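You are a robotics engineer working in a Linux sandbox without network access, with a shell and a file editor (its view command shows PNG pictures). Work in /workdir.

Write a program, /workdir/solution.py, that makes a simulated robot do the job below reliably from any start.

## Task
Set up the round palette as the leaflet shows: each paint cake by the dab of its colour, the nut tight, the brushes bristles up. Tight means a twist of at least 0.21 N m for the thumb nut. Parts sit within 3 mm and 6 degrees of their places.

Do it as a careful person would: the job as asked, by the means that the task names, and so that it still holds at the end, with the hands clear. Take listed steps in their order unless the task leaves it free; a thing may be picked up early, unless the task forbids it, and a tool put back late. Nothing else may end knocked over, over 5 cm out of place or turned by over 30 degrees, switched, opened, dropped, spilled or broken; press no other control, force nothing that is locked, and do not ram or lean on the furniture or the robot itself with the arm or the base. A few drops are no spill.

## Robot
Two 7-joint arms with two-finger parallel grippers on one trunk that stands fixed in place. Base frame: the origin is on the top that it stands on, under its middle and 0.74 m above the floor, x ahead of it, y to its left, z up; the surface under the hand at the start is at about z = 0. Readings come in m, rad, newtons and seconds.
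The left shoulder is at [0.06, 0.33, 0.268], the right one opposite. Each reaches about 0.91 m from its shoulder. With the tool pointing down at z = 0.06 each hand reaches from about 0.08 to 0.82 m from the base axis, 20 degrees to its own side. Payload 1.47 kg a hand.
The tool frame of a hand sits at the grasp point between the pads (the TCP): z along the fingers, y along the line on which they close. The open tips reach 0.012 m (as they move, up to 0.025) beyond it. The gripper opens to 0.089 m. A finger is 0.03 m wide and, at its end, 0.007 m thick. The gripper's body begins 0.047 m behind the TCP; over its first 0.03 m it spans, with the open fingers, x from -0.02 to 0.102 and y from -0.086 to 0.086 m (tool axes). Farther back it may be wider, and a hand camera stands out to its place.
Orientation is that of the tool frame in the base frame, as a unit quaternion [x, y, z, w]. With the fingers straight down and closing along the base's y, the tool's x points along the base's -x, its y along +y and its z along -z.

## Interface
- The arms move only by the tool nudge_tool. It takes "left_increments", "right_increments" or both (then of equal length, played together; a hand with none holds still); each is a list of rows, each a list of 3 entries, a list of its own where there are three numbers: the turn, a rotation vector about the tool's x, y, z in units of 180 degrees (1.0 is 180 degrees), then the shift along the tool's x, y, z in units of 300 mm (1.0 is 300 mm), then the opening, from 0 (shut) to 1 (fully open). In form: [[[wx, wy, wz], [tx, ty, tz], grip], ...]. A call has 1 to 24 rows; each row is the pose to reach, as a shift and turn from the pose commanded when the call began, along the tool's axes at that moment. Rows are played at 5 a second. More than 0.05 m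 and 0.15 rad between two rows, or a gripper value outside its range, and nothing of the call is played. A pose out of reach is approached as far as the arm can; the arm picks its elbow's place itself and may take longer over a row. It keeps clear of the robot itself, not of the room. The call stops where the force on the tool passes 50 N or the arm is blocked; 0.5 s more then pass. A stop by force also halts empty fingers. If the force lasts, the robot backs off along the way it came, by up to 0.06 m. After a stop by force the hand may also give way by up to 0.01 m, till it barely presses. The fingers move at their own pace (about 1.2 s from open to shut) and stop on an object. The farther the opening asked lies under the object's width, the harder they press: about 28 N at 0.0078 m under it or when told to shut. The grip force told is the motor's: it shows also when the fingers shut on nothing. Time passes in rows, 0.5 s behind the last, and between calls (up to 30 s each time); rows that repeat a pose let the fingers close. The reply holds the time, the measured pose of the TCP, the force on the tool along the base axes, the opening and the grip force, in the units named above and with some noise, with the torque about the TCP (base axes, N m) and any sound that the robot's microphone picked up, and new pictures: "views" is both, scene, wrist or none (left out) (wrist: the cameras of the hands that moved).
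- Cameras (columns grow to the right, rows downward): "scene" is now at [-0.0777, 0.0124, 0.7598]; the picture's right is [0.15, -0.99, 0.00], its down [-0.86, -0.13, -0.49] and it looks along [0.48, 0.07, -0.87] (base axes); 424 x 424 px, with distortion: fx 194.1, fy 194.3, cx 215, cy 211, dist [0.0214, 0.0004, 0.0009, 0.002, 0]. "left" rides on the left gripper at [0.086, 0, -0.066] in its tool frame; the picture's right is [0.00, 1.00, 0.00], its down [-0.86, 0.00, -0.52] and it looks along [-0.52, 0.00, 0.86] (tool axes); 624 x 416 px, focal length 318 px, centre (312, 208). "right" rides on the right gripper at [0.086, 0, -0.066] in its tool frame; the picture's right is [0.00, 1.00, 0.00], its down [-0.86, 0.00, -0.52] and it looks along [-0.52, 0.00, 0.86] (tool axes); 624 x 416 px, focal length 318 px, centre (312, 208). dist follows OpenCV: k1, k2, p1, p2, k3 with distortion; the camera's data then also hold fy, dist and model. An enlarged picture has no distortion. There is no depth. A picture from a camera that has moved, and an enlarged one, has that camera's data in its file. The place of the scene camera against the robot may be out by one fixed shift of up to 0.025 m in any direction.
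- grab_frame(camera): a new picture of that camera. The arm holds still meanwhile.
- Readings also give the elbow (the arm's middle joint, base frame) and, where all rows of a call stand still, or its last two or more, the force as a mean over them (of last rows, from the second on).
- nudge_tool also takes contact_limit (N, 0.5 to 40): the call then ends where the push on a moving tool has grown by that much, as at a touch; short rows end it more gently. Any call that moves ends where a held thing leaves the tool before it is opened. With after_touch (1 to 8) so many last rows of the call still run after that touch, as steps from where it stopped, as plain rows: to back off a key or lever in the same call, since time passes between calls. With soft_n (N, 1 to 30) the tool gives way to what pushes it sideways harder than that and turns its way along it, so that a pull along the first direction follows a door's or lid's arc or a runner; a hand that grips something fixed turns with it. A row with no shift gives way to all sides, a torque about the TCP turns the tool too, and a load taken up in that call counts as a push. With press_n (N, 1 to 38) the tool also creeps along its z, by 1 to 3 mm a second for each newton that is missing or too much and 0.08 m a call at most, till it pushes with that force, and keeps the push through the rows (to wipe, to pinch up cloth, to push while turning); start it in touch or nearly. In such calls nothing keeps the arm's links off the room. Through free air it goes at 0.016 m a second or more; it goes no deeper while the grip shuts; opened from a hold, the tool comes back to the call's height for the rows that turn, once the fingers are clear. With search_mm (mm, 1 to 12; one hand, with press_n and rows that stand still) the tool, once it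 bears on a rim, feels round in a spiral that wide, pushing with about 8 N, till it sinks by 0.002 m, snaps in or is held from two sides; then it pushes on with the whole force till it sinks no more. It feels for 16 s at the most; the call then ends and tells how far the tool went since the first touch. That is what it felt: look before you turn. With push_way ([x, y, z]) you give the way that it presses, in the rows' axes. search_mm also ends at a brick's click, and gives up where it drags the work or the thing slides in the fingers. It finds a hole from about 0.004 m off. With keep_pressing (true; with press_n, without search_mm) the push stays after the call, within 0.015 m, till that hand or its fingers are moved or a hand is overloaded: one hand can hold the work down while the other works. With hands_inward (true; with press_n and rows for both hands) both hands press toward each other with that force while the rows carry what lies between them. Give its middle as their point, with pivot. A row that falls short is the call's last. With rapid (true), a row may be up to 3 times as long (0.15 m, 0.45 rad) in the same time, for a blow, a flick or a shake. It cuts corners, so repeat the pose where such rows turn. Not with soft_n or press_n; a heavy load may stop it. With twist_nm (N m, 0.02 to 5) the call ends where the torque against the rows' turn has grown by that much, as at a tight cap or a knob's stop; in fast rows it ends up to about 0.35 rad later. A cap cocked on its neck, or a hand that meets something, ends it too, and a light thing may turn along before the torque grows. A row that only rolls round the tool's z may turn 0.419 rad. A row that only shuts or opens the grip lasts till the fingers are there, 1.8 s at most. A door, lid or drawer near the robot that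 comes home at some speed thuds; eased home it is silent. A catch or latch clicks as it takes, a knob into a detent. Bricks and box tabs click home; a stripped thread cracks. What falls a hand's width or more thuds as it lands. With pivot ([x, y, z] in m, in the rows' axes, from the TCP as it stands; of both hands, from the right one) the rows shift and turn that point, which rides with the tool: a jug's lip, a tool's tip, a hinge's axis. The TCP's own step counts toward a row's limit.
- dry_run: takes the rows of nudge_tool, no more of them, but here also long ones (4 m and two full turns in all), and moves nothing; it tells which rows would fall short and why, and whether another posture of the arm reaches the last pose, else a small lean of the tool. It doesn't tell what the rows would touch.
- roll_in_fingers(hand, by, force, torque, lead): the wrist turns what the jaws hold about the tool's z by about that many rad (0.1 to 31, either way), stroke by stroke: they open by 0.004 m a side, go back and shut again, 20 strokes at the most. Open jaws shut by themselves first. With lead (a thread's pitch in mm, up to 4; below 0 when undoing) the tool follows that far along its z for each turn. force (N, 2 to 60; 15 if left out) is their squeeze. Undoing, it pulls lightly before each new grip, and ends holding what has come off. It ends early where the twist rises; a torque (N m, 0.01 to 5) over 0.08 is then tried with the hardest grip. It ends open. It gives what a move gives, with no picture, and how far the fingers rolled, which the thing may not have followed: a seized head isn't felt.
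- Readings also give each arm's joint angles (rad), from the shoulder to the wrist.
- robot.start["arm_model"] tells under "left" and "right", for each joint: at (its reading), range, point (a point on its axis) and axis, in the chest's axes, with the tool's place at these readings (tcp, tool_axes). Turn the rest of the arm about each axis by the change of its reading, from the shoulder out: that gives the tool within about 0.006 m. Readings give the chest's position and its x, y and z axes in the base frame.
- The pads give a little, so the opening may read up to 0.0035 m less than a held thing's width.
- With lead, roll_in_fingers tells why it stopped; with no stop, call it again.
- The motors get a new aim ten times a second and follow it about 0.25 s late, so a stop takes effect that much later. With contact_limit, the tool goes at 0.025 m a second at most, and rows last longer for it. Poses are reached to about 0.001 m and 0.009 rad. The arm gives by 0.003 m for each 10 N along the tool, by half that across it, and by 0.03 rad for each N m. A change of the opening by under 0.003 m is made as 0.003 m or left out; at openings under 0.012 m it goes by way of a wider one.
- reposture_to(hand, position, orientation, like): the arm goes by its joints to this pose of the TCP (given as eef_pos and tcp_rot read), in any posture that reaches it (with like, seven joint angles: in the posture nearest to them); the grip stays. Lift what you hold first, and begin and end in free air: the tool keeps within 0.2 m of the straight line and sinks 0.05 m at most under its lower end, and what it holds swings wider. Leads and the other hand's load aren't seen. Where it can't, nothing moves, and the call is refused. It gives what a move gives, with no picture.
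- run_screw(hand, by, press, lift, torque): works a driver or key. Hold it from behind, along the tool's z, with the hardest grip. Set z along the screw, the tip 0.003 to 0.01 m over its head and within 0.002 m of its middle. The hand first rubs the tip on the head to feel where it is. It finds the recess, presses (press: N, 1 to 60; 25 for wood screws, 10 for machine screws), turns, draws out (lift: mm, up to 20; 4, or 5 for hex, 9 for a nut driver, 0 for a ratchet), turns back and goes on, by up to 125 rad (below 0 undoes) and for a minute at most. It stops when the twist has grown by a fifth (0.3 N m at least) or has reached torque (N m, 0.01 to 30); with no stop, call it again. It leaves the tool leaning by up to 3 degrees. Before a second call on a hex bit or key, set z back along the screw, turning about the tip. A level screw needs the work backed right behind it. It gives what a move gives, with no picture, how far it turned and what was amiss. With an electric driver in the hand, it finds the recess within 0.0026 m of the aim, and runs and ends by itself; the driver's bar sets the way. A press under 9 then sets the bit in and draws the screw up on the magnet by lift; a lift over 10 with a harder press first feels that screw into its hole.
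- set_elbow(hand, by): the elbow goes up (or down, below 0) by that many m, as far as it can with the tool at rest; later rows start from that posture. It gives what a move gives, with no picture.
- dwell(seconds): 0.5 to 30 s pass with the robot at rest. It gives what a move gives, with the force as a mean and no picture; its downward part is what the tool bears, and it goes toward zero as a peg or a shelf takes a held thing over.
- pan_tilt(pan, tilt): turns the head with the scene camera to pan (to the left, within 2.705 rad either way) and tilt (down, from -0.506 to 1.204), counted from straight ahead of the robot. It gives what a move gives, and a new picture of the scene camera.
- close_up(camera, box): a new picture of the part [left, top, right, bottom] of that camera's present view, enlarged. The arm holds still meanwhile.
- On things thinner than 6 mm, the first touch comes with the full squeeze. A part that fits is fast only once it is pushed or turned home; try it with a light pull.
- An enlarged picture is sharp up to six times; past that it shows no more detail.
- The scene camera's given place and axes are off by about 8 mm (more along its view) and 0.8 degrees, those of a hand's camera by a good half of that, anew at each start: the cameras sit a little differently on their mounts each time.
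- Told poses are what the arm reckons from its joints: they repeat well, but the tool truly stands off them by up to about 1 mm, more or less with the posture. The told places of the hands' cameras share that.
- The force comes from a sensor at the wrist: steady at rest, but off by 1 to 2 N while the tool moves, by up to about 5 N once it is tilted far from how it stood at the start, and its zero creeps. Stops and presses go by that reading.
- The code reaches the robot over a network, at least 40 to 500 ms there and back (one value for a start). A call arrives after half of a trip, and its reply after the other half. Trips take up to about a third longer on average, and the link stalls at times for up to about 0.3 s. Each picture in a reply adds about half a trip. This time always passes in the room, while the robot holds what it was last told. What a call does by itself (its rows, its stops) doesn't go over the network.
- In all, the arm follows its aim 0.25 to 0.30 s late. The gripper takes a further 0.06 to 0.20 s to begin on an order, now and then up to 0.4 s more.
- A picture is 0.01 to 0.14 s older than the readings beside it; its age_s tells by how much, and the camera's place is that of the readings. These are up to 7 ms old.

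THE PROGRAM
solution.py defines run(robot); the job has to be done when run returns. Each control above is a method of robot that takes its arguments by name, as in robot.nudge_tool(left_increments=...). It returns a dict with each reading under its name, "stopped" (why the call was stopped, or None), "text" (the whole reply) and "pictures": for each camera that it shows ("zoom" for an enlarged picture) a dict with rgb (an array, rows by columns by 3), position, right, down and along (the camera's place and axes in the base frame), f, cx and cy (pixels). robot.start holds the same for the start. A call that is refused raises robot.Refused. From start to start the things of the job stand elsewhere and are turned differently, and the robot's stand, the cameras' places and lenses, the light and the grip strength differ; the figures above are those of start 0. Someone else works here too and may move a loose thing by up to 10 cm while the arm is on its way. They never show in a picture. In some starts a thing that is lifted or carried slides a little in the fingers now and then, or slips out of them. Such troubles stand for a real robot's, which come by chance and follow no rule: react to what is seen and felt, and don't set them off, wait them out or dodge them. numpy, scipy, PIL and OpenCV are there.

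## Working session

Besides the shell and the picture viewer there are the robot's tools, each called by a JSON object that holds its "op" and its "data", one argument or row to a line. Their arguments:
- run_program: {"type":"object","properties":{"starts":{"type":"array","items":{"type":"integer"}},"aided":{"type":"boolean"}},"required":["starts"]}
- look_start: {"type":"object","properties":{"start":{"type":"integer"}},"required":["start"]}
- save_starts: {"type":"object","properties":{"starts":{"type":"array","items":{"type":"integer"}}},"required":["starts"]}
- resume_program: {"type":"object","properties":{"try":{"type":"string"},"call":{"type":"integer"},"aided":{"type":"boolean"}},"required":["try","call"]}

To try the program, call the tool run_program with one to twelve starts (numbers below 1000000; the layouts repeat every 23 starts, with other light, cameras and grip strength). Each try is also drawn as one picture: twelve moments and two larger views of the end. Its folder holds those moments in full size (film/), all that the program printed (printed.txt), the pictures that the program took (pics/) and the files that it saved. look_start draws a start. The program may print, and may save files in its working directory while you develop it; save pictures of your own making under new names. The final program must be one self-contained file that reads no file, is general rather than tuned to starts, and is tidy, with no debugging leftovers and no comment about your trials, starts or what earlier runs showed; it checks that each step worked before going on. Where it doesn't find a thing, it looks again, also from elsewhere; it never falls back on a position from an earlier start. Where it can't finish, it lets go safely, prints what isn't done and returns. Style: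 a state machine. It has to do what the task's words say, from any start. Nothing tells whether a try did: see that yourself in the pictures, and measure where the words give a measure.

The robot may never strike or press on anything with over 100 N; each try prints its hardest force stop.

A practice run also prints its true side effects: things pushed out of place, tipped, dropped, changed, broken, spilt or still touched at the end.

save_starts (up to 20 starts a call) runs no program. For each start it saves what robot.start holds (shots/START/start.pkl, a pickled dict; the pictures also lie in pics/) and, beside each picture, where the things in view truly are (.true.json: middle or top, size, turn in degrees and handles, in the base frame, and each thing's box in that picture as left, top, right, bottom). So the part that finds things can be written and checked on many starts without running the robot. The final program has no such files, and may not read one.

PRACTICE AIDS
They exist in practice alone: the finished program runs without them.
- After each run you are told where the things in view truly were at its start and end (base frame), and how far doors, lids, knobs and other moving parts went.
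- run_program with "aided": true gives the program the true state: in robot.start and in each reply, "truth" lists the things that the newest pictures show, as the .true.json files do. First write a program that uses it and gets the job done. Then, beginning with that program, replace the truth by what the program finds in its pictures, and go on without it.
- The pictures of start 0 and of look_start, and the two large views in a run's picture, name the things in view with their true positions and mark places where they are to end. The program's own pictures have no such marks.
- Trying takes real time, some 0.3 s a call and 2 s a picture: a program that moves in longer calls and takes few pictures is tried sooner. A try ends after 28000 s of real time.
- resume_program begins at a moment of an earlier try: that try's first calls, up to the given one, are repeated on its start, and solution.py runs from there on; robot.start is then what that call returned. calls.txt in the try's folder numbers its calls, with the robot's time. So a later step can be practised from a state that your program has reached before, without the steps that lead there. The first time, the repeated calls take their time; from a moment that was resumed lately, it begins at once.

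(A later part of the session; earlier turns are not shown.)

```bash
cd /workdir; cat src/p6_find.py src/p7_eyes.py src/p8_grip.py
```

```text
# ---------------------------------------------------------------------------------------------
# Finding the kit
# ---------------------------------------------------------------------------------------------

LACQUER_REDNESS = 0.72


def colour_gap(colours, name):
    """How unlike the named colour these are; light and shade count less than tint."""
    logs = np.log(np.maximum(colours, 0) + 20) - np.log(np.add(COLOURS[name], 20))
    shade = logs.mean(-1, keepdims=True)
    return np.hypot(norm(logs - shade), 0.35 * shade[..., 0])


def find_dish(view, solids=()):
    """The dish's pose, with its x axis toward the first dab, if the view shows it."""
    turns = np.radians(np.arange(360))
    slots = np.arange(360)[:, None] + np.arange(len(DAB_ORDER)) * 360 // len(DAB_ORDER)
    for pose in matches(view, dish_outline()[:72], np.eye(4)[None], view.middle, view.eye[2], 0.003, 0.35)[:4]:
        ring = pose[:3, 3] + heading(turns) * DAB_RING + DAB_LEVEL * UP
        colours, shown = view.colours(ring), view.shows(ring)
        likeness = np.array([shown * (colour_gap(colours, "white") - colour_gap(colours, name))
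                             for name in DAB_ORDER]).T
        scores = ndimage.uniform_filter1d(likeness[slots % 360, np.arange(len(DAB_ORDER))].mean(1), 9, mode="wrap")
        if scores.max() > 0.1:
            found = fit([view], dish_outline, pose @ yawed(turns[scores.argmax()]), ROUGHLY_FLAT, 0.006, solids)
            if found.support > 0.6 and found.shown > 0.35:
                return levelled(found.pose, 0)
    return None


@dataclass
class Sighting:
    pose: np.ndarray
    colour: str
    merit: float


def outline_of(kind):
    return lambda eye: part_outline(kind, eye)


def resting(kind, level=0.0):
    """The poses, about the origin, in which a part stands upright on that level."""
    turns = np.radians(np.arange(0, 90, 9)) if kind.square else np.zeros(1)
    return moved(yawed(turns), (level + kind.height / 2) * UP)


def lying(level, bearing):
    """The pose, about the origin, of a part that lies with its axis on that level."""
    return moved(yawed(bearing) @ frame(turn=(0, np.pi / 2, 0)), level * UP)


def redness(colours):
    return tint_of(colours)[..., 0]


def shows_ferrule(view, pose, solids):
    """Whether the lacquer of a brush at pose ends where it should, as far as the view tells."""
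    spots = apply(pose, np.outer(BRUSH_HANDLE - BRUSH.height / 2 + np.array([0.004, 0.006, 0.008]), UP))
    spots += unit(np.cross(pose[:3, 2], np.cross(view.eye - spots, pose[:3, 2]))) * BRUSH.radius
    return not (view.shows(spots, solids) & (redness(view.colours(spots)) > LACQUER_REDNESS)).all()


def colour_of(view, kind, pose, solids=()):
    """The name of the colour that a part of this kind shows at pose, and how far off it is."""
    if kind is BRUSH:
        spots = np.outer(np.linspace(0.015, BRUSH_HANDLE - 0.005, 12) - kind.height / 2, UP)
        names = ["lacquer"]
    else:
        side = np.sign((view.eye - pose[:3, 3]) @ pose[:3, 2])
        spots = heading(round_trip(12)) * kind.radius * (0.25 if kind is SLEEVE else 0.5) + side * kind.height / 2 * UP
        names = {CAKE: CAKE_ORDER, PLATE: ["wood"], NUT: ["brass", "glint"], SLEEVE: ["bore"]}[kind]
    spots = apply(pose, spots)
    spots = spots[view.shows(spots, solids)]
    if len(spots) < 4:
        return None, np.inf
    colour = np.median(view.colours(spots), 0)
    name = min([*names, "white", "mat"], key=lambda name: colour_gap(colour, name))
    if name not in names or kind is BRUSH and not shows_ferrule(view, pose, solids):
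        return None, np.inf
    return name if kind is CAKE else names[0], colour_gap(colour, name)


def inspect(view, kind, guess, slack=ON_A_LEVEL, reach=0.003, solids=()):
    """The part of this kind that the view shows at about that pose, if there is one."""
    found = fit([view], outline_of(kind), guess, slack, reach, solids)
    colour, gap = colour_of(view, kind, found.pose, solids)
    merit = found.support * found.shown ** 0.3 - 0.6 * gap
    return Sighting(found.pose, colour, merit) if merit > 0.6 and found.shown > 0.55 else None


def streaks(points, mask, least):
    """The patches of a map that are that long at least: (middle, bearing, length, width)."""
    contours = cv2.findContours(mask.astype(np.uint8), cv2.RETR_EXTERNAL, cv2.CHAIN_APPROX_NONE)[0]
    cell = points[0, 1, 0] - points[0, 0, 0]
    for contour in contours:
        middle, sides, angle = cv2.minAreaRect(contour)
        if max(sides) * cell >= least:
            yield (points[0, 0] * [1, 1, 0] + np.append(middle, 0) * cell,
                   np.radians(angle + 90 * (sides[1] > sides[0])), max(sides) * cell, min(sides) * cell)


def brush_guesses(view, centre, reach):
    """Poses in which a brush may lie, from the streaks of red; on a rest it has wood beside it."""
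    points, colours = view.plan(centre, reach + BRUSH.height, BRUSH_ON_REST)
    red = redness(cv2.blur(colours, (3, 3))) > LACQUER_REDNESS
    for middle, bearing, length, width in streaks(points, red, 0.06):
        for way in (bearing, bearing + np.pi) if width < 0.02 and length < 0.125 else ():
            collar = middle + heading(way) * length / 2 + BRUSH_ON_REST * UP
            beside = np.array([collar - heading(way) * back + heading(way + np.pi / 2) * side
                               for back in (0.015, 0.025, 0.035) for side in (-0.012, 0.012)])
            on_rest = np.median(tint_of(view.colours(beside)) @ [1, -1]) > 0.2
            level = BRUSH_ON_REST if on_rest else BRUSH.radius
            collar = view.on_level(view.pixels(collar), level) * [1, 1, 0]
            pose = moved(lying(level, way), collar + heading(way) * (BRUSH.height / 2 - BRUSH_HANDLE))
            if norm(pose[:2, 3] - centre[:2]) < reach:
                yield pose


def overlap(kind, pose, other):
    """Whether two poses are too near each other to be those of two parts."""
    return solid_of(kind, other).distance(pose[:3, 3]) < (0.016 if kind is BRUSH else kind.radius / 2)


def distinct(kind, found):
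    """The surest sighting of each part, the surest first."""
    kept = []
    for sighting in sorted(filter(None, found), key=lambda sighting: -sighting.merit):
        if not any(overlap(kind, sighting.pose, other.pose) for other in kept):
            kept.append(sighting)
    return kept


def sightings(view, kind, centre, reach, solids=()):
    """The parts of this kind that stand within reach of centre, the surest first."""
    if kind is BRUSH:
        guesses = brush_guesses(view, centre, reach)
    else:
        guesses = matches(view, face_outline(kind), resting(kind), centre, reach)
        guesses = [guess for guess in guesses if colour_of(view, kind, guess, solids)[1] < 0.5]
    return distinct(kind, [inspect(view, kind, guess, solids=solids) for guess in guesses])


def chart_mat(views, centre):
    """A map of the table: (its points, where it was seen, where the mat lies bare)."""
    seen = bare = False
    for view in views:
        points, colours = view.plan(centre, 0.85, 0, 0.005)
        shown = view.shows(points)
        seen = seen | shown
        bare = bare | shown & (norm(tint_of(colours) - tint_of(MAT_COLOUR)) < 0.08) & (colours[..., 1] > 60)
    patches = ndimage.label(ndimage.binary_opening(bare))[0]
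    return points, seen, patches == 1 + np.bincount(patches.ravel())[1:].argmax()


def backdrop(points, bare, dish):
    """Solids for the leaflet behind the dish, the wall and the corners of the table before it."""
    xs, ys = points[0, :, 0], points[:, 0, 1]
    limit = dish[0, 3] + 0.34
    depths = np.where(bare & (xs < limit), xs, dish[0, 3] + DISH_RADIUS).max(1)
    runs = ndimage.label((depths < limit - 0.03) & (np.abs(ys - dish[1, 3]) < 0.4))[0]
    if not runs.any():
        raise Setback("the leaflet is not to be seen")
    along = runs == 1 + np.bincount(runs)[1:].argmax()
    middle = ys[along].mean()
    slope, front = stats.siegelslopes(depths[along], ys[along] - middle)
    foot = moved(yawed(-np.arctan(slope)), (front, middle, 0))
    length = LEAFLET_HEIGHT / np.cos(LEAFLET_LEAN)
    half_width = max(LEAFLET_WIDTH, np.ptp(ys[along])) / 2 + 0.005
    return [Solid(foot @ frame(turn=(0, LEAFLET_LEAN, 0)) @ frame((0.08, 0, length / 2)), (0.08, half_width), length / 2),
            Solid(frame((front + LEAFLET_DEPTH + 0.5, middle, 0)), (0.5, 2), 1.5),
            *[Solid(frame((front + 0.25, middle + side, 0)), (0.2, 0.52), LEAFLET_HEIGHT) for side in (-1, 1)]]


def clutter(points, seen, bare, known):
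    """Solids for whatever else lies on the mat."""
    hull = cv2.convexHull(np.argwhere(bare)[:, ::-1].astype(np.int32))
    table = cv2.fillConvexPoly(np.zeros(bare.shape, np.uint8), hull, 1)
    unexplained = ndimage.binary_erosion(table, iterations=4) & seen & ~bare
    unexplained[unexplained] = nearest(known, points[unexplained] + 0.004 * UP) > 0.008
    unexplained = ndimage.binary_opening(unexplained, np.ones((5, 5)))
    return [Solid(moved(yawed(bearing), middle), (length / 2, width / 2), CLUTTER_HEIGHT)
            for middle, bearing, length, width in streaks(points, unexplained, 0.08)]


def rest_under(brush):
    """The piece of a rest that carries a brush in that pose, if it lies on one."""
    if abs(brush[2, 3] - BRUSH_ON_REST) > 0.004 or abs(brush[2, 2]) > 0.08:
        return None
    middle = brush[:3, 3] + brush[:3, 2] * (np.mean(REST_SPAN) - BRUSH.height / 2)
    pose = moved(yawed(bearing_of(brush)), middle * [1, 1, 0])
    return Solid(pose, (np.ptp(REST_SPAN) / 2, REST_HALF_WIDTH), REST_TOP)


# ---------------------------------------------------------------------------------------------
# Looking
# ---------------------------------------------------------------------------------------------

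IN_HAND = (0.004, 0.0007, 0.004, 0.01, 0.12, 0.02)      # slack between the pads, in tool axes
SLIDES = [frame((x, 0, z), (0, turn, 0)) for turn in (0, 0.2, -0.2)
          for x in (0, 0.006, -0.006) for z in (0, 0.006, -0.004)]
SEAT_SHIFT, SEAT_TURN = 0.002, np.radians(5)


class Eyes:
    """Takes the hand cameras to where they see what is asked for, and keeps the room up to date."""

    def __init__(self, link, room):
        self.link, self.room = link, room

    def snap(self, arm):
        picture = self.link.call("grab_frame", camera=arm.side)["pictures"][arm.side]
        body = [arm.column, arm.shape(arm.joints[None])[1][0], self.room.other(arm).balls(), MAST]
        return View(arm, picture, np.vstack(body))

    def look_at(self, arm, target, distance, pitch=LOOKING_DOWN, earlier=(), sides=()):
        """A view of target from about that distance and pitch, unlike the earlier views.

        If sides are given, the camera should stand in one of these directions from the target.
        """
        self.room.make_way_for(arm)
        yaws, pitches, scales = (grid.ravel() for grid in np.meshgrid(
            round_trip(10), np.array([-0.45, -0.15, 0.15, LOOKING_DOWN, 0.9]), np.array([1, 1.35])))
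        poses = yawed(yaws) @ FINGERS_DOWN @ frame(turn=np.outer(pitches, [0, 1, 0]))
        sights = apply(poses @ CAMERA_MOUNT, np.array([[0, -0.15 * distance, distance]]))[:, 0]
        eyes = (poses @ CAMERA_MOUNT)[:, :3, 3]
        poses = moved(poses, target - eyes - (sights - eyes) * scales[:, None])
        eyes = (poses @ CAMERA_MOUNT)[:, :3, 3]
        costs = 1.5 * np.abs(pitches - pitch) + 2 * (scales - 1)
        if len(sides):
            costs += 6 * (1 - (unit(eyes - target) @ np.transpose(sides)).max(1))
        for view in earlier:
            costs += 2 * np.maximum(1 - norm(turn_of(inverse(view.tool) @ poses)) / 1.6, 0)
        blockers = np.vstack([arm.column, self.room.other(arm).balls(), MAST]) + [0, 0, 0, 0.015]
        sightlines = target + np.linspace(0.15, 1, 30)[:, None, None] * (eyes - target)
        solids = [solid for solid in self.room.uprights() if solid not in UNSURVEYED]
        costs += 3 * shadowed(target, eyes, blockers) + 3 * (nearest(solids, sightlines).min(0) < 0.008)
        self.room.travel_to_any(arm, poses, costs)
        return self.snap(arm)

    def screens(self, view, without=None):
        """What may hide something from the view, besides the robot."""
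        arm = view.arm
        load = [solid_of(arm.load.kind, view.tool @ arm.hold)] if arm.load else []
        return self.room.uprights(without) + self.room.wells() + load

    def calibrate(self, views):
        """Fits the dish's pose and the camera's error on its mount to views of one camera."""
        pose = next(filter(lambda pose: pose is not None, map(find_dish, views)), None)
        if pose is None:
            raise Setback(f"the {views[0].arm.side} camera does not see the dish")
        for reach in (0.012, 0.003):
            found = fit(views, dish_outline, pose, ON_A_LEVEL, reach, calibrate=True)
            pose = found.pose
        if found.support < 0.7:
            raise Setback("the views of the dish do not agree")
        self.room.place_dish(levelled(pose, 0))

    def follow_dish(self, view):
        """Corrects the dish's pose by a view. Returns whether that shows it where it stood."""
        solids = self.screens(view)
        found = fit([view], dish_outline, self.room.dish, ON_A_LEVEL, 0.004, solids)
        dabs = apply(found.pose, SPOKES * DAB_RING + DAB_LEVEL * UP)
        gaps = np.array([colour_gap(colour, name) for colour, name in zip(view.colours(dabs), DAB_ORDER)])
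        gaps = gaps[view.shows(dabs, solids)]
        if len(gaps) < 2 or np.median(gaps) > 0.3 or found.support < 0.6:
            return False
        self.room.place_dish(levelled(found.pose, 0))
        return True

    def view_dish(self, arm, pitch=LOOKING_DOWN, earlier=(), sides=()):
        """A view of the dish, by which its pose is corrected; it is sought if it has moved."""
        views = list(earlier)
        for distance in (0.27, 0.42, 0.42):
            view = self.look_at(arm, self.room.dish[:3, 3] + 0.04 * UP, distance, pitch, views, sides)
            if self.follow_dish(view):
                return view
            pose = find_dish(view)
            if pose is not None:
                self.room.place_dish(pose)
                if self.follow_dish(view):
                    return view
            views.append(view)
        raise Setback("the dish is not to be seen")

    def measure_hold(self, view, side_view=None):
        """Finds how the load sits in the fingers, from the hand's own view and one from aside."""
        arm, best = view.arm, None
        views = [view.between_fingers()] + ([side_view] if side_view else [])
        for slide in SLIDES:
            found = fit(views, outline_of(arm.load.kind), view.tool @ slide @ arm.hold,
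                        IN_HAND, 0.003, axes=view.tool)
            if best is None or found.support > best.support + 0.06:
                best = found
            if best.support > 0.82:
                break
        if best.support < 0.6:
            raise Setback(f"the {arm.load} is not to be made out in the fingers")
        arm.hold = inverse(view.tool) @ best.pose

    def view_from_aside(self, arm):
        """A view of the load's lower end by the other hand, if that can get there and back."""
        held = arm.pose @ arm.hold
        target = held[:3, 3] - held[:3, 2] * arm.load.kind.height / 2
        try:
            view = self.look_at(self.room.other(arm), target, 0.25, -0.15,
                                sides=np.outer([1, -1], arm.pose[:3, 1]))
        except NoWay:
            view = None
        self.room.make_way_for(arm)
        return view

    def recall(self, views, part):
        """What is left of a part's last sighting after these views."""
        if not part.merit:
            return None
        rim = balls_of(part.kind, part.pose)[:, :3]
        clear = [view for view in views if view.shows(rim, self.screens(view, part)).mean() > 0.9]
        if not clear:
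            return Sighting(part.pose, part.colour, min(part.merit, 0.8))
        again = distinct(part.kind, [inspect(view, part.kind, part.pose) for view in clear])
        return next((sighting for sighting in again if sighting.colour == part.colour), None)

    def notice(self, views, reach, centre=None):
        """Updates the loose parts by what the views show near centre, or near their middles."""
        room = self.room
        for kind in KINDS:
            loose = [part for part in room.loose() if part.kind is kind]
            rests = [part.rest for part in room.parts if part.rest and kind is not BRUSH]
            found = [sighting for view in views if loose
                     for sighting in sightings(view, kind, view.middle if centre is None else centre, reach)
                     if room.is_on_mat(sighting.pose[:3, 3]) and nearest(rests, sighting.pose[:3, 3]) > 0]
            found = distinct(kind, found)
            for colour in dict.fromkeys(part.colour for part in loose):
                alike = [part for part in loose if part.colour == colour]
                pool = ([sighting for sighting in found if sighting.colour == colour]
                        + [self.recall(views, part) for part in alike])
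                allot(alike, distinct(kind, pool)[:len(alike)])

    def seat_of(self, views, part, slot):
        """The part's pose in the dish's frame if the views show it in that slot, else None."""
        kind, seat = slot.kind, self.room.dish @ slot.pose
        solids = self.room.solids(part)
        found = fit(views, outline_of(kind), seat, IN_A_HOLE if kind is BRUSH else ON_A_LEVEL, 0.003, solids)
        error = inverse(seat) @ found.pose
        seated = (found.support > 0.6 and found.shown > 0.3 and norm(error[:3, 3]) < SEAT_SHIFT
                  and (kind is SLEEVE or any(colour_of(view, kind, found.pose, solids)[0] == slot.colour
                                             for view in views)))
        return slot.pose @ error if seated else None


def allot(parts, found):
    """Gives each sighting to the one of these like parts that was nearest; the others are lost."""
    gaps = [[1.0 if part.pose is None else norm(part.pose[:3, 3] - sighting.pose[:3, 3])
             for sighting in found] for part in parts]
    for part in parts:
        part.merit = 0.0
    for row, column in zip(*linear_sum_assignment(np.reshape(gaps, (len(parts), len(found))))):
        part, sighting = parts[row], found[column]
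        part.pose, part.merit = sighting.pose, sighting.merit
        if part.kind is BRUSH:
            part.rest = rest_under(part.pose) or part.rest


# ---------------------------------------------------------------------------------------------
# Choosing a grip
# ---------------------------------------------------------------------------------------------

FINGER_PLAY, RELEASE_PLAY, SQUEEZE = 0.014, 0.009, 0.010


def hold_for(kind, grip):
    """The pose of a part in the frame of the tool that grips it so."""
    tool = FINGERS_DOWN @ frame(turn=(0, grip.pitch, 0))
    across = np.copysign(grip.depth - FINGER_HALF_WIDTH * np.cos(grip.pitch), grip.pitch)
    level = grip.level - kind.height / 2 + FINGER_HALF_WIDTH * np.sin(abs(grip.pitch))
    return inverse(moved(tool, np.array([across, 0, level]) - fingertip(2 * kind.radius) * tool[:3, 2]))


def spins(kind):
    """Turns about its axis that leave a part as it is."""
    return yawed(round_trip(4 if kind.square else 18))


def lift_for(kind, pose):
    """How far a part at pose has to rise before it may be carried."""
    balls = balls_of(kind, pose)
    return max(CRUISE - (balls[:, 2] - balls[:, 3]).min(), 0.04)


def pick_ways(room, arm, part, hold):
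    """The ways to take a part from where it lies, so that it sits in the fingers at hold."""
    kind, turns = part.kind, spins(part.kind)
    if kind.reversible:
        turns = np.concatenate([turns, turns @ OVERTURNED])
    standing = abs(part.pose[2, 2]) > 0.75
    pose = part.pose if standing or kind.square else matched(kind, part.pose, lying(0, bearing_of(part.pose)))
    tools = pose @ turns @ inverse(hold)
    tools = tools[(np.abs(tools[:, 2, 1]) < (0.45 if standing else 0.1)) & (tools[:, 2, 2] < -0.6)]
    return room.descents(arm, tools, lift_for(kind, pose), 2 * kind.radius + FINGER_PLAY, part)


def place_ways(room, arm, part, hold, slot):
    """The ways to bring a part that sits in the fingers at hold to its slot."""
    tools = room.dish @ slot.pose @ spins(part.kind) @ inverse(hold)
    return room.descents(arm, tools, slot.rise, 2 * part.kind.radius + RELEASE_PLAY, part)


def choose_grip(room, part, slot, habit):
    """The best (arm, grip, ways to pick) that also gets the part into its slot."""
    best, best_cost = None, np.inf
    for grip in sorted(part.kind.grips, key=lambda grip: grip.cost):
        hold = hold_for(part.kind, grip)
        for arm in room.arms:
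            cost = grip.cost + 0.3 * (arm is not habit)
            picks = pick_ways(room, arm, part, hold) if cost < best_cost else []
            if not picks or cost + picks[0].cost >= best_cost:
                continue
            places = place_ways(room, arm, part, hold, slot)
            if places and cost + picks[0].cost + places[0].cost < best_cost:
                best, best_cost = (arm, grip, picks), cost + picks[0].cost + places[0].cost
    if best is None:
        raise NoWay(f"no hand can take the {part} to its place")
    return best
```

```bash
cd /workdir; cat src/p9_job.py; cat dev/hook.py dev/lg.py dev/exp.py
```

```text
# ---------------------------------------------------------------------------------------------
# The job
# ---------------------------------------------------------------------------------------------

SURVEY_SPOTS = ((0.32, 0.0), (0.55, 0.1), (0.12, 0.1), (0.3, 0.38), (0.55, 0.5), (0.2, 0.68))
SLIM_OPENING = 0.012
NEARBY = 0.14               # how far from its last place a part is looked for first
GUARD_N, INSERT_N = 5, 8
PATIENCE = 16               # setbacks in a row, after which the job is given up


class State(Enum):
    SURVEY = auto()
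    CHOOSE = auto()
    SEARCH = auto()
    APPROACH = auto()
    GRASP = auto()
    CARRY = auto()
    ALIGN = auto()
    INSERT = auto()
    TIGHTEN = auto()
    RELEASE = auto()
    VERIFY = auto()
    SET_DOWN = auto()
    RECOVER = auto()
    REVIEW = auto()
    FINISH = auto()
    DONE = auto()


class Job:
    """The state machine. Each state is the method of its name, which returns the next state."""

    def __init__(self, robot):
        link = Link(robot)
        self.room = Room([Arm(link, side) for side in ("left", "right")])
        self.eyes = Eyes(link, self.room)
        self.slots = leaflet_slots()
        self.room.parts = [Part(slot.kind, slot.colour) for slot in self.slots if not slot.screwed]
        self.arm = self.room.arms[0]    # the arm at work
        self.slot = self.part = self.grip = None
        self.surveyed = False
        self.setbacks = 0               # since the last part went in
        self.misses = 0                 # of those, since the part was gripped

    def run(self):
        state = State.SURVEY
        while state is not State.DONE:
            state = self.step(state)

    def step(self, state):
        try:
            return getattr(self, state.name.lower())()
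        except Setback as setback:
            print(f"{state.name.lower()}: {setback}")
            self.setbacks += 1
            self.misses += 1
            return State.RECOVER if self.setbacks < PATIENCE else State.FINISH

    # -- helpers ------------------------------------------------------------------------------

    def tool_for(self, pose):
        """The tool pose, nearest to the present one, that has the part at pose."""
        arm = self.arm
        return matched(self.part.kind, pose, arm.aim @ arm.hold) @ inverse(arm.hold)

    def over_seat(self, height):
        return self.tool_for(self.room.dish @ self.slot.pose @ frame(height * UP))

    def gap_to_seat(self):
        return (self.arm.pose @ self.arm.hold)[2, 3] - self.slot.pose[2, 3]

    def move(self, goal, **options):
        """A straight move that nothing should stop."""
        stopped = self.arm.glide(goal, **options)
        if stopped:
            raise Setback(f"the {self.arm.side} hand was stopped: {stopped}")

    def sight_part(self):
        """Looks at the part under the open hand. Returns the tool pose that grips it."""
        part, expected = self.part, self.part.pose[:3, 3]
        self.eyes.notice([self.eyes.snap(self.arm)], NEARBY, expected)
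        if not part.merit or norm(part.pose[:3, 3] - expected) > 0.015:
            raise Setback(f"the {part} is not where it was")
        return self.tool_for(part.pose)

    def line_up_with_holes(self, view):
        """Lays the brush's slot through its holes in the two plates, as these sit now."""
        hole = PLATE_HOLES[norm(PLATE_HOLES[:, :2] - self.slot.pose[:2, 3]).argmin()]
        lower, upper = (slot for slot in self.slots if slot.kind is PLATE)
        seat = self.eyes.seat_of([view], upper.part, upper)
        if seat is not None:
            upper.part.seat = seat
        bottom, top = (apply(slot.part.seat, hole[None])[0] for slot in (lower, upper))
        axis = unit(top - bottom)
        self.slot.pose = aligned(frame(bottom + axis * (BRUSH.height - PLATE.height) / 2), axis)

    def check_load(self):
        if not self.arm.is_gripping():
            raise Setback(f"the {self.part} has left the fingers")

    def let_go(self):
        """Opens the fingers just enough; the part stays where it is."""
        arm, part = self.arm, self.part
        part.pose = arm.pose @ arm.hold
        arm.set_opening(2 * part.kind.radius + RELEASE_PLAY)
        arm.load = None

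    def sweep(self, arm):
        """Views of that arm's side of the table, one by one."""
        self.arm = arm
        for x, y in SURVEY_SPOTS:
            try:
                yield self.eyes.look_at(arm, np.array([x, y * arm.outward, 0]), 0.48)
            except NoWay:
                continue

    # -- states -------------------------------------------------------------------------------

    def survey(self):
        """Charts the table, calibrates both cameras on the dish and finds the parts."""
        room, eyes = self.room, self.eyes
        arms = sorted(room.arms, key=lambda arm: arm.outward * arm.pose[1, 3])
        views = {}
        for arm in arms:
            arm.set_opening(SLIM_OPENING)
        for arm in arms:
            views[arm] = list(self.sweep(arm))
            eyes.calibrate(views[arm])
        far = sum(views.values(), [])
        points, _, bare = chart_mat(far, room.dish[:3, 3] * [1, 0, 0])
        room.fixtures = backdrop(points, bare, room.dish)
        room.mat = cv2.convexHull(points[bare][:, :2].astype(np.float32))
        for self.arm in reversed(arms):
            near = []
            for distance, pitch in ((0.24, LOOKING_DOWN), (0.22, 0.15), (0.26, 0.9), (0.22, -0.15)):
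                near.append(eyes.look_at(self.arm, room.dish[:3, 3] + DISH_FLOOR * UP, distance, pitch, near))
            eyes.calibrate(near + views[self.arm])
        eyes.notice(far, 0.4)
        room.clutter = []
        room.clutter = clutter(*chart_mat(far, room.dish[:3, 3] * [1, 0, 0]), room.solids())
        self.surveyed = True
        return State.CHOOSE

    def choose(self):
        """Takes up the leaflet's next step."""
        self.slot = next((slot for slot in self.slots if slot.part is None), None)
        if self.slot is None:
            return State.REVIEW
        if self.slot.screwed:
            self.part = self.slots[self.slots.index(self.slot) - 1].part
            return State.TIGHTEN
        fitting = [part for part in self.room.loose()
                   if part.kind is self.slot.kind and part.colour == self.slot.colour]
        self.part = min(fitting, key=lambda part: (part.merit > 0, part.attempts))
        return State.APPROACH if self.part.merit else State.SEARCH

    def search(self):
        """Looks for the part round its last place, then all over the table."""
        room, eyes, part = self.room, self.eyes, self.part
        if part.pose is not None:
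            spot, views = part.pose[:3, 3] * [1, 1, 0], []
            self.arm = min(room.arms, key=lambda arm: norm(arm.shoulder - spot))
            for distance, pitch in ((0.3, LOOKING_DOWN), (0.3, 0.15)):
                views.append(eyes.look_at(self.arm, spot, distance, pitch, views))
                eyes.notice(views[-1:], 2 * NEARBY, spot)
                if part.merit:
                    return State.APPROACH
        for arm in (self.arm, room.other(self.arm)):
            for view in self.sweep(arm):
                eyes.notice([view], 0.4)
                if part.merit:
                    return State.APPROACH
        raise Setback(f"the {part} is not to be found")

    def approach(self):
        """Brings an open hand over the part and looks whether it is still there."""
        room, part = self.room, self.part
        part.attempts += 1
        self.arm, self.grip, picks = choose_grip(room, part, self.slot, self.arm)
        room.make_way_for(self.arm)
        self.arm.set_opening(2 * part.kind.radius + FINGER_PLAY)
        room.travel_by_any(self.arm, picks)
        self.arm.hold = hold_for(part.kind, self.grip)
        self.move(moved(self.sight_part(), min(lift_for(part.kind, part.pose), 0.05) * UP))
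        return State.GRASP

    def grasp(self):
        """Goes down to the part, grips it and lifts it."""
        arm, part = self.arm, self.part
        goal = self.sight_part()
        self.room.shun(arm, goal)
        if self.room.finger_room(goal[None], arm.opening, part)[0] < 0.001:
            raise Setback(f"there is no room for the fingers at the {part}")
        lift = lift_for(part.kind, part.pose)
        if norm(goal[:2, 3] - arm.aim[:2, 3]) > 0.001:
            self.move(moved(goal, (arm.aim[2, 3] - goal[2, 3]) * UP))
        self.move(goal, contact_limit=GUARD_N)
        arm.set_opening(2 * part.kind.radius - SQUEEZE)
        if not arm.is_gripping() or arm.opening > 2 * part.kind.radius + 0.003:
            raise Setback(f"the fingers have not got the {part}")
        arm.load, self.misses = part, 0
        self.move(moved(goal, lift * UP), stride=0.02)
        self.check_load()
        return State.CARRY

    def carry(self):
        """Takes the part over its slot. A hand with a brush cannot see the dish from there."""
        arm, part = self.arm, self.part
        if part.kind is BRUSH or self.misses:
            view = self.eyes.view_dish(arm)
            self.eyes.measure_hold(view)
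            if part.kind is BRUSH:
                self.line_up_with_holes(view)
        self.room.travel_by_any(arm, place_ways(self.room, arm, part, arm.hold, self.slot))
        self.check_load()
        return State.ALIGN

    def align(self):
        """Measures the part in the fingers against the dish, from high up and from just above."""
        arm, eyes, kind = self.arm, self.eyes, self.part.kind
        side_view = eyes.view_from_aside(arm) if kind is BRUSH else None
        view = eyes.snap(arm)
        eyes.measure_hold(view, side_view)
        if not eyes.follow_dish(side_view or view) and not self.misses:
            raise Setback("the dish is not where it was")
        if not self.room.descents(arm, self.over_seat(0)[None], self.slot.rise,
                                  2 * kind.radius + RELEASE_PLAY, self.part):
            raise Setback(f"as the {self.part} sits in the fingers, they have no room")
        self.move(self.over_seat(self.slot.mouth + 0.012), stride=0.02)
        if kind is not BRUSH:
            view = eyes.snap(arm)
            eyes.measure_hold(view)
            eyes.follow_dish(view)
        return State.INSERT

    def insert(self):
        """Lowers the part until it touches; if that is too early, presses and feels for the hole."""
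        arm, kind = self.arm, self.part.kind
        self.move(self.over_seat(self.slot.mouth + 0.005), stride=0.01, contact_limit=INSERT_N)
        arm.glide(self.over_seat(-0.006), stride=0.01, contact_limit=INSERT_N)
        for options in ({}, {}) if kind is BRUSH else ({}, {}, {"search_mm": 4}, {}):
            if self.gap_to_seat() > kind.drop and arm.is_gripping():
                arm.press_down(INSERT_N, **options)
        self.check_load()
        if not -0.004 < self.gap_to_seat() <= kind.drop:
            self.room.shun(arm, self.over_seat(0))
            raise Setback(f"the {self.part} stopped {self.gap_to_seat() * 1000:.1f} mm over its seat")
        return State.RELEASE

    def tighten(self):
        """Grips the nut from straight above and screws it down until it takes the twist."""
        room, arm, nut = self.room, self.arm, self.part
        arm.hold = hold_for(NUT, NUT.grips[0])
        arm.set_opening(2 * NUT.radius + RELEASE_PLAY)
        room.travel_by_any(arm, place_ways(room, arm, nut, arm.hold, self.slot))
        if not self.eyes.follow_dish(self.eyes.snap(arm)):
            raise Setback("the dish is not where it was")
        gap = nut.pose[2, 3] - self.slot.pose[2, 3]
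        for _ in range(6):
            self.move(self.over_seat(max(gap, 0)), contact_limit=GUARD_N)
            stopped = arm.roll(20, force=15, torque=TIGHTENING_NM, lead=THREAD_PITCH_MM)["stopped"]
            gap = self.gap_to_seat()
            if stopped and "torque" in stopped:
                return State.RELEASE
        raise Setback("the nut does not get tight")

    def release(self):
        self.let_go()
        self.part.pose = self.room.dish @ self.slot.pose
        self.move(self.over_seat(self.slot.rise), stride=0.02)
        return State.VERIFY

    def verify(self):
        """Looks whether the part sits in its slot, from a second side if need be."""
        eyes, part, slot = self.eyes, self.part, self.slot
        views = [] if part.kind is BRUSH else [eyes.snap(self.arm)]
        seat = eyes.seat_of(views, part, slot) if views and eyes.follow_dish(views[0]) else None
        while seat is None and len(views) < 3:
            views.append(eyes.view_dish(self.arm, 0.15, views))
            seat = eyes.seat_of(views[-1:], part, slot)
        if seat is None:
            part.merit = 0.0
            raise Setback(f"the {part} does not sit in its place")
        part.seat, slot.part = seat, part
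        self.room.place_dish(self.room.dish)
        self.room.shunned, self.setbacks = [], 0
        return State.CHOOSE

    def set_down(self):
        raise Setback("cannot set down")

    def recover(self):
        """Takes stock after a setback and gets the hand into free air."""
        arm = self.arm
        if arm.load and not arm.is_gripping():
            arm.load.merit = 0.0
            self.let_go()
        elif self.part and not arm.load:
            arm.set_opening(max(arm.opening, 2 * self.part.kind.radius) + RELEASE_PLAY)
        arm.rise(max(CRUISE - arm.lowest(), 0.02), stride=0.02)
        if not self.surveyed:
            return State.SURVEY
        if arm.load:
            return State.CARRY if self.misses < 4 else State.SET_DOWN
        return State.CHOOSE

    def review(self):
        return State.FINISH

    def finish(self):
        """Takes the hands clear and tells what is not done."""
        try:
            self.room.park(self.arm)
        except Setback as setback:
            print(setback)
        missing = [str(slot) for slot in self.slots if slot.part is None]
        print("not in place: " + ", ".join(missing) if missing else "the palette is set up")
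        return State.DONE


def run(robot):
    Job(robot).run()


# ---- development hooks (not part of the final program)
import pickle as _pk, time as _tm, os as _os
_OPT = dict(resume=None, stop_after=None)
try: _OPT.update(eval(open('/workdir/dev/opt.txt').read()))
except FileNotFoundError: pass
class _Rec:
    def __init__(s, robot):
        s.r = robot; s.start = robot.start; s.Refused = robot.Refused; s.n = 0; s.f = open('log.pkl', 'wb'); s.t = robot.start.get('time_s', 0)
        s.put('start', s.slim(robot.start))
    def slim(s, r):
        r = dict(r)
        if r.get('pictures'): r['pictures'] = {k: {**v, 'rgb': None} for k, v in r['pictures'].items()}
        return r
    def put(s, *a): _pk.dump(a, s.f); s.f.flush()
    def __getattr__(s, name):
        def call(**kw):
            s.n += 1
            try: r = getattr(s.r, name)(**kw)
            except s.r.Refused as e:
                s.put('refused', s.n, name, kw, str(e)); raise
            s.t = r.get('time_s', s.t)
            s.put('call', s.n, name, kw, s.slim(r)); return r
        return call
def _freeze(job):
    link = job.eyes.link; robot = link.robot; pics = link.readings.pop('pictures', None); link.robot = None
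    class P(_pk.Pickler):
        def persistent_id(s, o):
            if isinstance(o, Kind): return ('kind', KINDS.index(o))
            if isinstance(o, Solid) and o in UNSURVEYED: return ('uns', UNSURVEYED.index(o))
            if isinstance(o, type) and globals().get(o.__name__) is o and o.__module__ == __name__: return ('cls', o.__name__)
    import io; b = io.BytesIO(); P(b).dump(job); link.robot = robot
    return b.getvalue()
def _thaw(data, robot):
    import io
    class U(_pk.Unpickler):
        def persistent_load(s, p): return KINDS[p[1]] if p[0] == 'kind' else UNSURVEYED[p[1]] if p[0] == 'uns' else globals()[p[1]]
    job = U(io.BytesIO(data)).load(); job.eyes.link.robot = robot
    return job
def _read(path):
    out = []
    with open(path + '/log.pkl', 'rb') as f:
        try:
            while True: out.append(_pk.load(f))
        except EOFError: return out
def run(robot):
    rec = _Rec(robot); state = State.SURVEY
    if _OPT['resume']:
        path, n = _OPT['resume']
        e = [e for e in _read(path) if e[0] == 'state' and e[1] == n][0]
        job = _thaw(e[3], rec); state = State[e[2]]; rec.n = n
    else: job = Job(rec)
    t0 = _tm.time()
    while state is not State.DONE:
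        rec.put('state', rec.n, state.name, _freeze(job), str(job.slot), rec.t, _tm.time() - t0)
        if _OPT['stop_after'] is not None and sum(s.part is not None for s in job.slots) >= _OPT['stop_after'] and job.surveyed: break
        if job.setbacks >= _OPT.get('setbacks', 5): print('DEV STOP'); break
        state = job.step(state)
    print('calls', rec.n, 'sim', round(rec.t), 'real', round(_tm.time() - t0), 'cpu', round(_tm.process_time()))
# log tools: python3 dev/lg.py RUN [from [to]]
import sys; sys.path[:0]=['/workdir/dev']
from ld import *
import re
exec(open('/workdir/dev/hook.py').read().split('def run(robot)')[0],S.__dict__)
def path(r): return r if r.startswith('/') else '/workdir/runs/'+r
import functools
@functools.cache
def read(r): return S._read(path(r))
import functools
@functools.cache
def picfiles(r):
    ns=[e[1] for e in read(r) if e[0]=='call' and e[2]=='grab_frame']
    fs=sorted(glob.glob(path(r)+'/pics/*.png'),key=lambda f:int(f.split('/')[-1].split('_')[0]))
    return dict(zip(ns,fs[len(fs)-len(ns):]))
def withpics(r,n,rep):
    rep=dict(rep)
    if rep.get('pictures'):
        rep['pictures']={k:{**v,'rgb':cv2.imread(picfiles(r)[n])[...,::-1]} for k,v in rep['pictures'].items()}
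    return rep
class Replay:
    class Refused(Exception): pass
    def __init__(s,r,L,n):
        s.r=r; s.q=[e for e in L if e[0] in('call','refused') and e[1]>n]; s.start=L[0][1]
    def __getattr__(s,name):
        def call(**kw):
            e=s.q.pop(0); assert e[2]==name,(e[1],e[2],name)
            s.n=e[1]
            if e[0]=='refused': raise s.Refused(e[4])
            return withpics(s.r,e[1],e[4])
        return call
def job_at(r,n,L=None,name=None):
    L=L or read(r); e=[e for e in L if e[0]=='state' and e[1]<=n and name in(None,e[2])][-1]
    return S._thaw(e[3],Replay(r,L,e[1])),S.State[e[2]]
def view_at(r,n,L=None):
    """the job as it stood at the picture of call n, and that view"""
    L=L or read(r); e=[e for e in L if e[0]=='state' and e[1]<n][-1]
    job=S._thaw(e[3],None); link=job.eyes.link
    for c in L:
        if c[0]=='call' and e[1]<c[1]<n: link.readings.update(c[4])
    link.robot=Replay(r,L,n-1); side=link.robot.q[0][3]['camera']
    v=job.eyes.snap([a for a in job.room.arms if a.side==side][0]); v.truth=link.readings.get('truth'); return job,v
def show(r,a=0,b=10**9):
    for e in read(r):
        if e[0]=='start' or not a<=e[1]<=b: continue
        if e[0]=='state': print(f'-- {e[2]} {e[4]} t={e[5]:.0f}')
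        elif e[0]=='refused': print(e[1],e[2],'REFUSED',e[4][:150])
        else:
            kw,rep=e[3],e[4]; h=kw.get('hand') or kw.get('camera') or ('left' if 'left_increments' in kw else 'right')
            if e[2]=='grab_frame': print(e[1],'pic',h); continue
            rows=kw.get(h+'_increments'); o={k:(np.round(v,3).tolist()) for k,v in kw.items() if k not in('hand','position','orientation','like',h+'_increments')}
            print(e[1],e[2][:5],h[0],f'{len(rows)}r g{rows[-1][2]*88.8:.1f}' if rows else '',o or '',np.round(np.array(rep[h+'_eef_pos'])*1000,1).tolist(),'F',rep[h+'_wrist_force'],'w',rep[h+'_width'],rep[h+'_gripper_force'],re.sub(r'\(.*?hand\)','',rep['stopped'] or '')[:70])
def overlay(v,items,crop=None,scale=1):
    im=np.clip(v.image,0,255).astype(np.uint8)
    x0,y0,x1,y1=crop or (0,0,*v.size); im=cv2.resize(im[y0:y1,x0:x1],None,fx=scale,fy=scale,interpolation=cv2.INTER_CUBIC)
    for outline,pose,solids in items:
        t=S.trace(v,outline,pose,0,solids)
        if t:
            for p,s,e in zip(v.pixels(S.apply(pose,t.points)),t.sharp,abs(t.misfit(pose))):
                q=(p-[x0,y0]+.5)*scale-.5; cv2.circle(im,tuple(map(int,q.round())),1,(0,255,0) if s and e<1.2 else (255,0,0) if s else (0,0,255),-1)
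    return im

def setbacks(r):
    """(first call, last call, state, slot) of the states that ended in a setback"""
    st=[e for e in read(r) if e[0]=='state']
    return [(a[1]+1,b[1],a[2],a[4]) for a,b in zip(st,st[1:]) if b[2]=='RECOVER']
def pics_in(r,a,b): return [e[1] for e in read(r) if e[0]=='call' and e[2]=='grab_frame' and a<=e[1]<=b]
def save(ims,cols=None,name='m'):
    h=max(i.shape[0] for i in ims); w=max(i.shape[1] for i in ims); cols=cols or len(ims)
    ims=[np.pad(np.clip(i,0,255).astype(np.uint8),((0,h-i.shape[0]),(0,w-i.shape[1]),(0,0))) for i in ims]; ims+=[ims[0]*0]*(-len(ims)%cols)
    cv2.imwrite(f'/workdir/pics/{name}.png',np.vstack([np.hstack(ims[k:k+cols]) for k in range(0,len(ims),cols)])[...,::-1])
if __name__=='__main__': show(sys.argv[1],*map(int,sys.argv[2:]))

def run(robot):
    rec = _Rec(robot); job = Job(rec); state = State.SURVEY; room, eyes = job.room, job.eyes
    while state is not State.CHOOSE: state = job.step(state)
    rng = np.random.default_rng(int(abs(room.dish[0, 3]) * 1e6))
    cakes = [p for p in room.parts if p.kind is CAKE]
    of = lambda k: [p for p in room.parts if p.kind is k]
    todo = [*rng.choice(cakes, 3, replace=False), *of(CAKE)[8:10], of(PLATE)[0], of(SLEEVE)[0], of(NUT)[0], of(BRUSH)[rng.integers(4)], of(BRUSH)[rng.integers(4)], of(PLATE)[1]]
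    done = []
    for part in todo:
        if part in done or not part.merit: continue
        done.append(part)
        job.part = part; job.slot = next(s for s in job.slots if s.kind is part.kind and s.colour == part.colour)
        try:
            job.approach(); job.grasp(); arm = job.arm
            where = rng.random()
            if where < 0.5:
                spot = room.dish[:3, 3] + heading(rng.uniform(0, 7)) * rng.uniform(0.03, 0.12)
            else:
                spot = (arm.pose @ arm.hold)[:3, 3] * [1, 1, 0] + heading(rng.uniform(0, 7)) * rng.uniform(0, 0.06)
            pitch = rng.uniform(-0.9, 0.9)
            poses = moved(yawed(round_trip(10)) @ FINGERS_DOWN @ frame(turn=(0, pitch, 0)), spot + (0.21 if part.kind is BRUSH else 0.165) * UP)
            room.travel_to_any(arm, poses, np.zeros(10))
            job.let_go(); part.merit = 0.0
            rec.dwell(seconds=2)
            rec.put('state', rec.n, 'DROPPED', _freeze(job), str(part), rec.t, 0)
            v = eyes.look_at(arm, part.pose[:3, 3] * [1, 1, 0], 0.36)
            name = {'brush': 'class brush'}.get(str(part), str(part))
            T = [t for t in eyes.link.readings['truth'] if t['name'] == name]
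            T = [t for t in T if all(not p.merit or p.kind is not part.kind or norm(p.pose[:3, 3] - t['centre']) > 0.015 for p in room.parts)]
            spot = np.array(T[0]['centre']) if T else part.pose[:3, 3] * [1, 1, 0]
            print(part, np.round(part.pose[:3, 3], 3), 'dish' if where < 0.5 else 'mat', [(t['centre'], t.get('tilt')) for t in T])
            views = [v]
            for k in range(3): views.append(eyes.look_at(arm, spot, 0.2 if T else 0.25, 0.15, views))
        except Setback as s:
            print(part, 'setback', s)
            if job.arm.load: job.let_go()
            job.recover()
```

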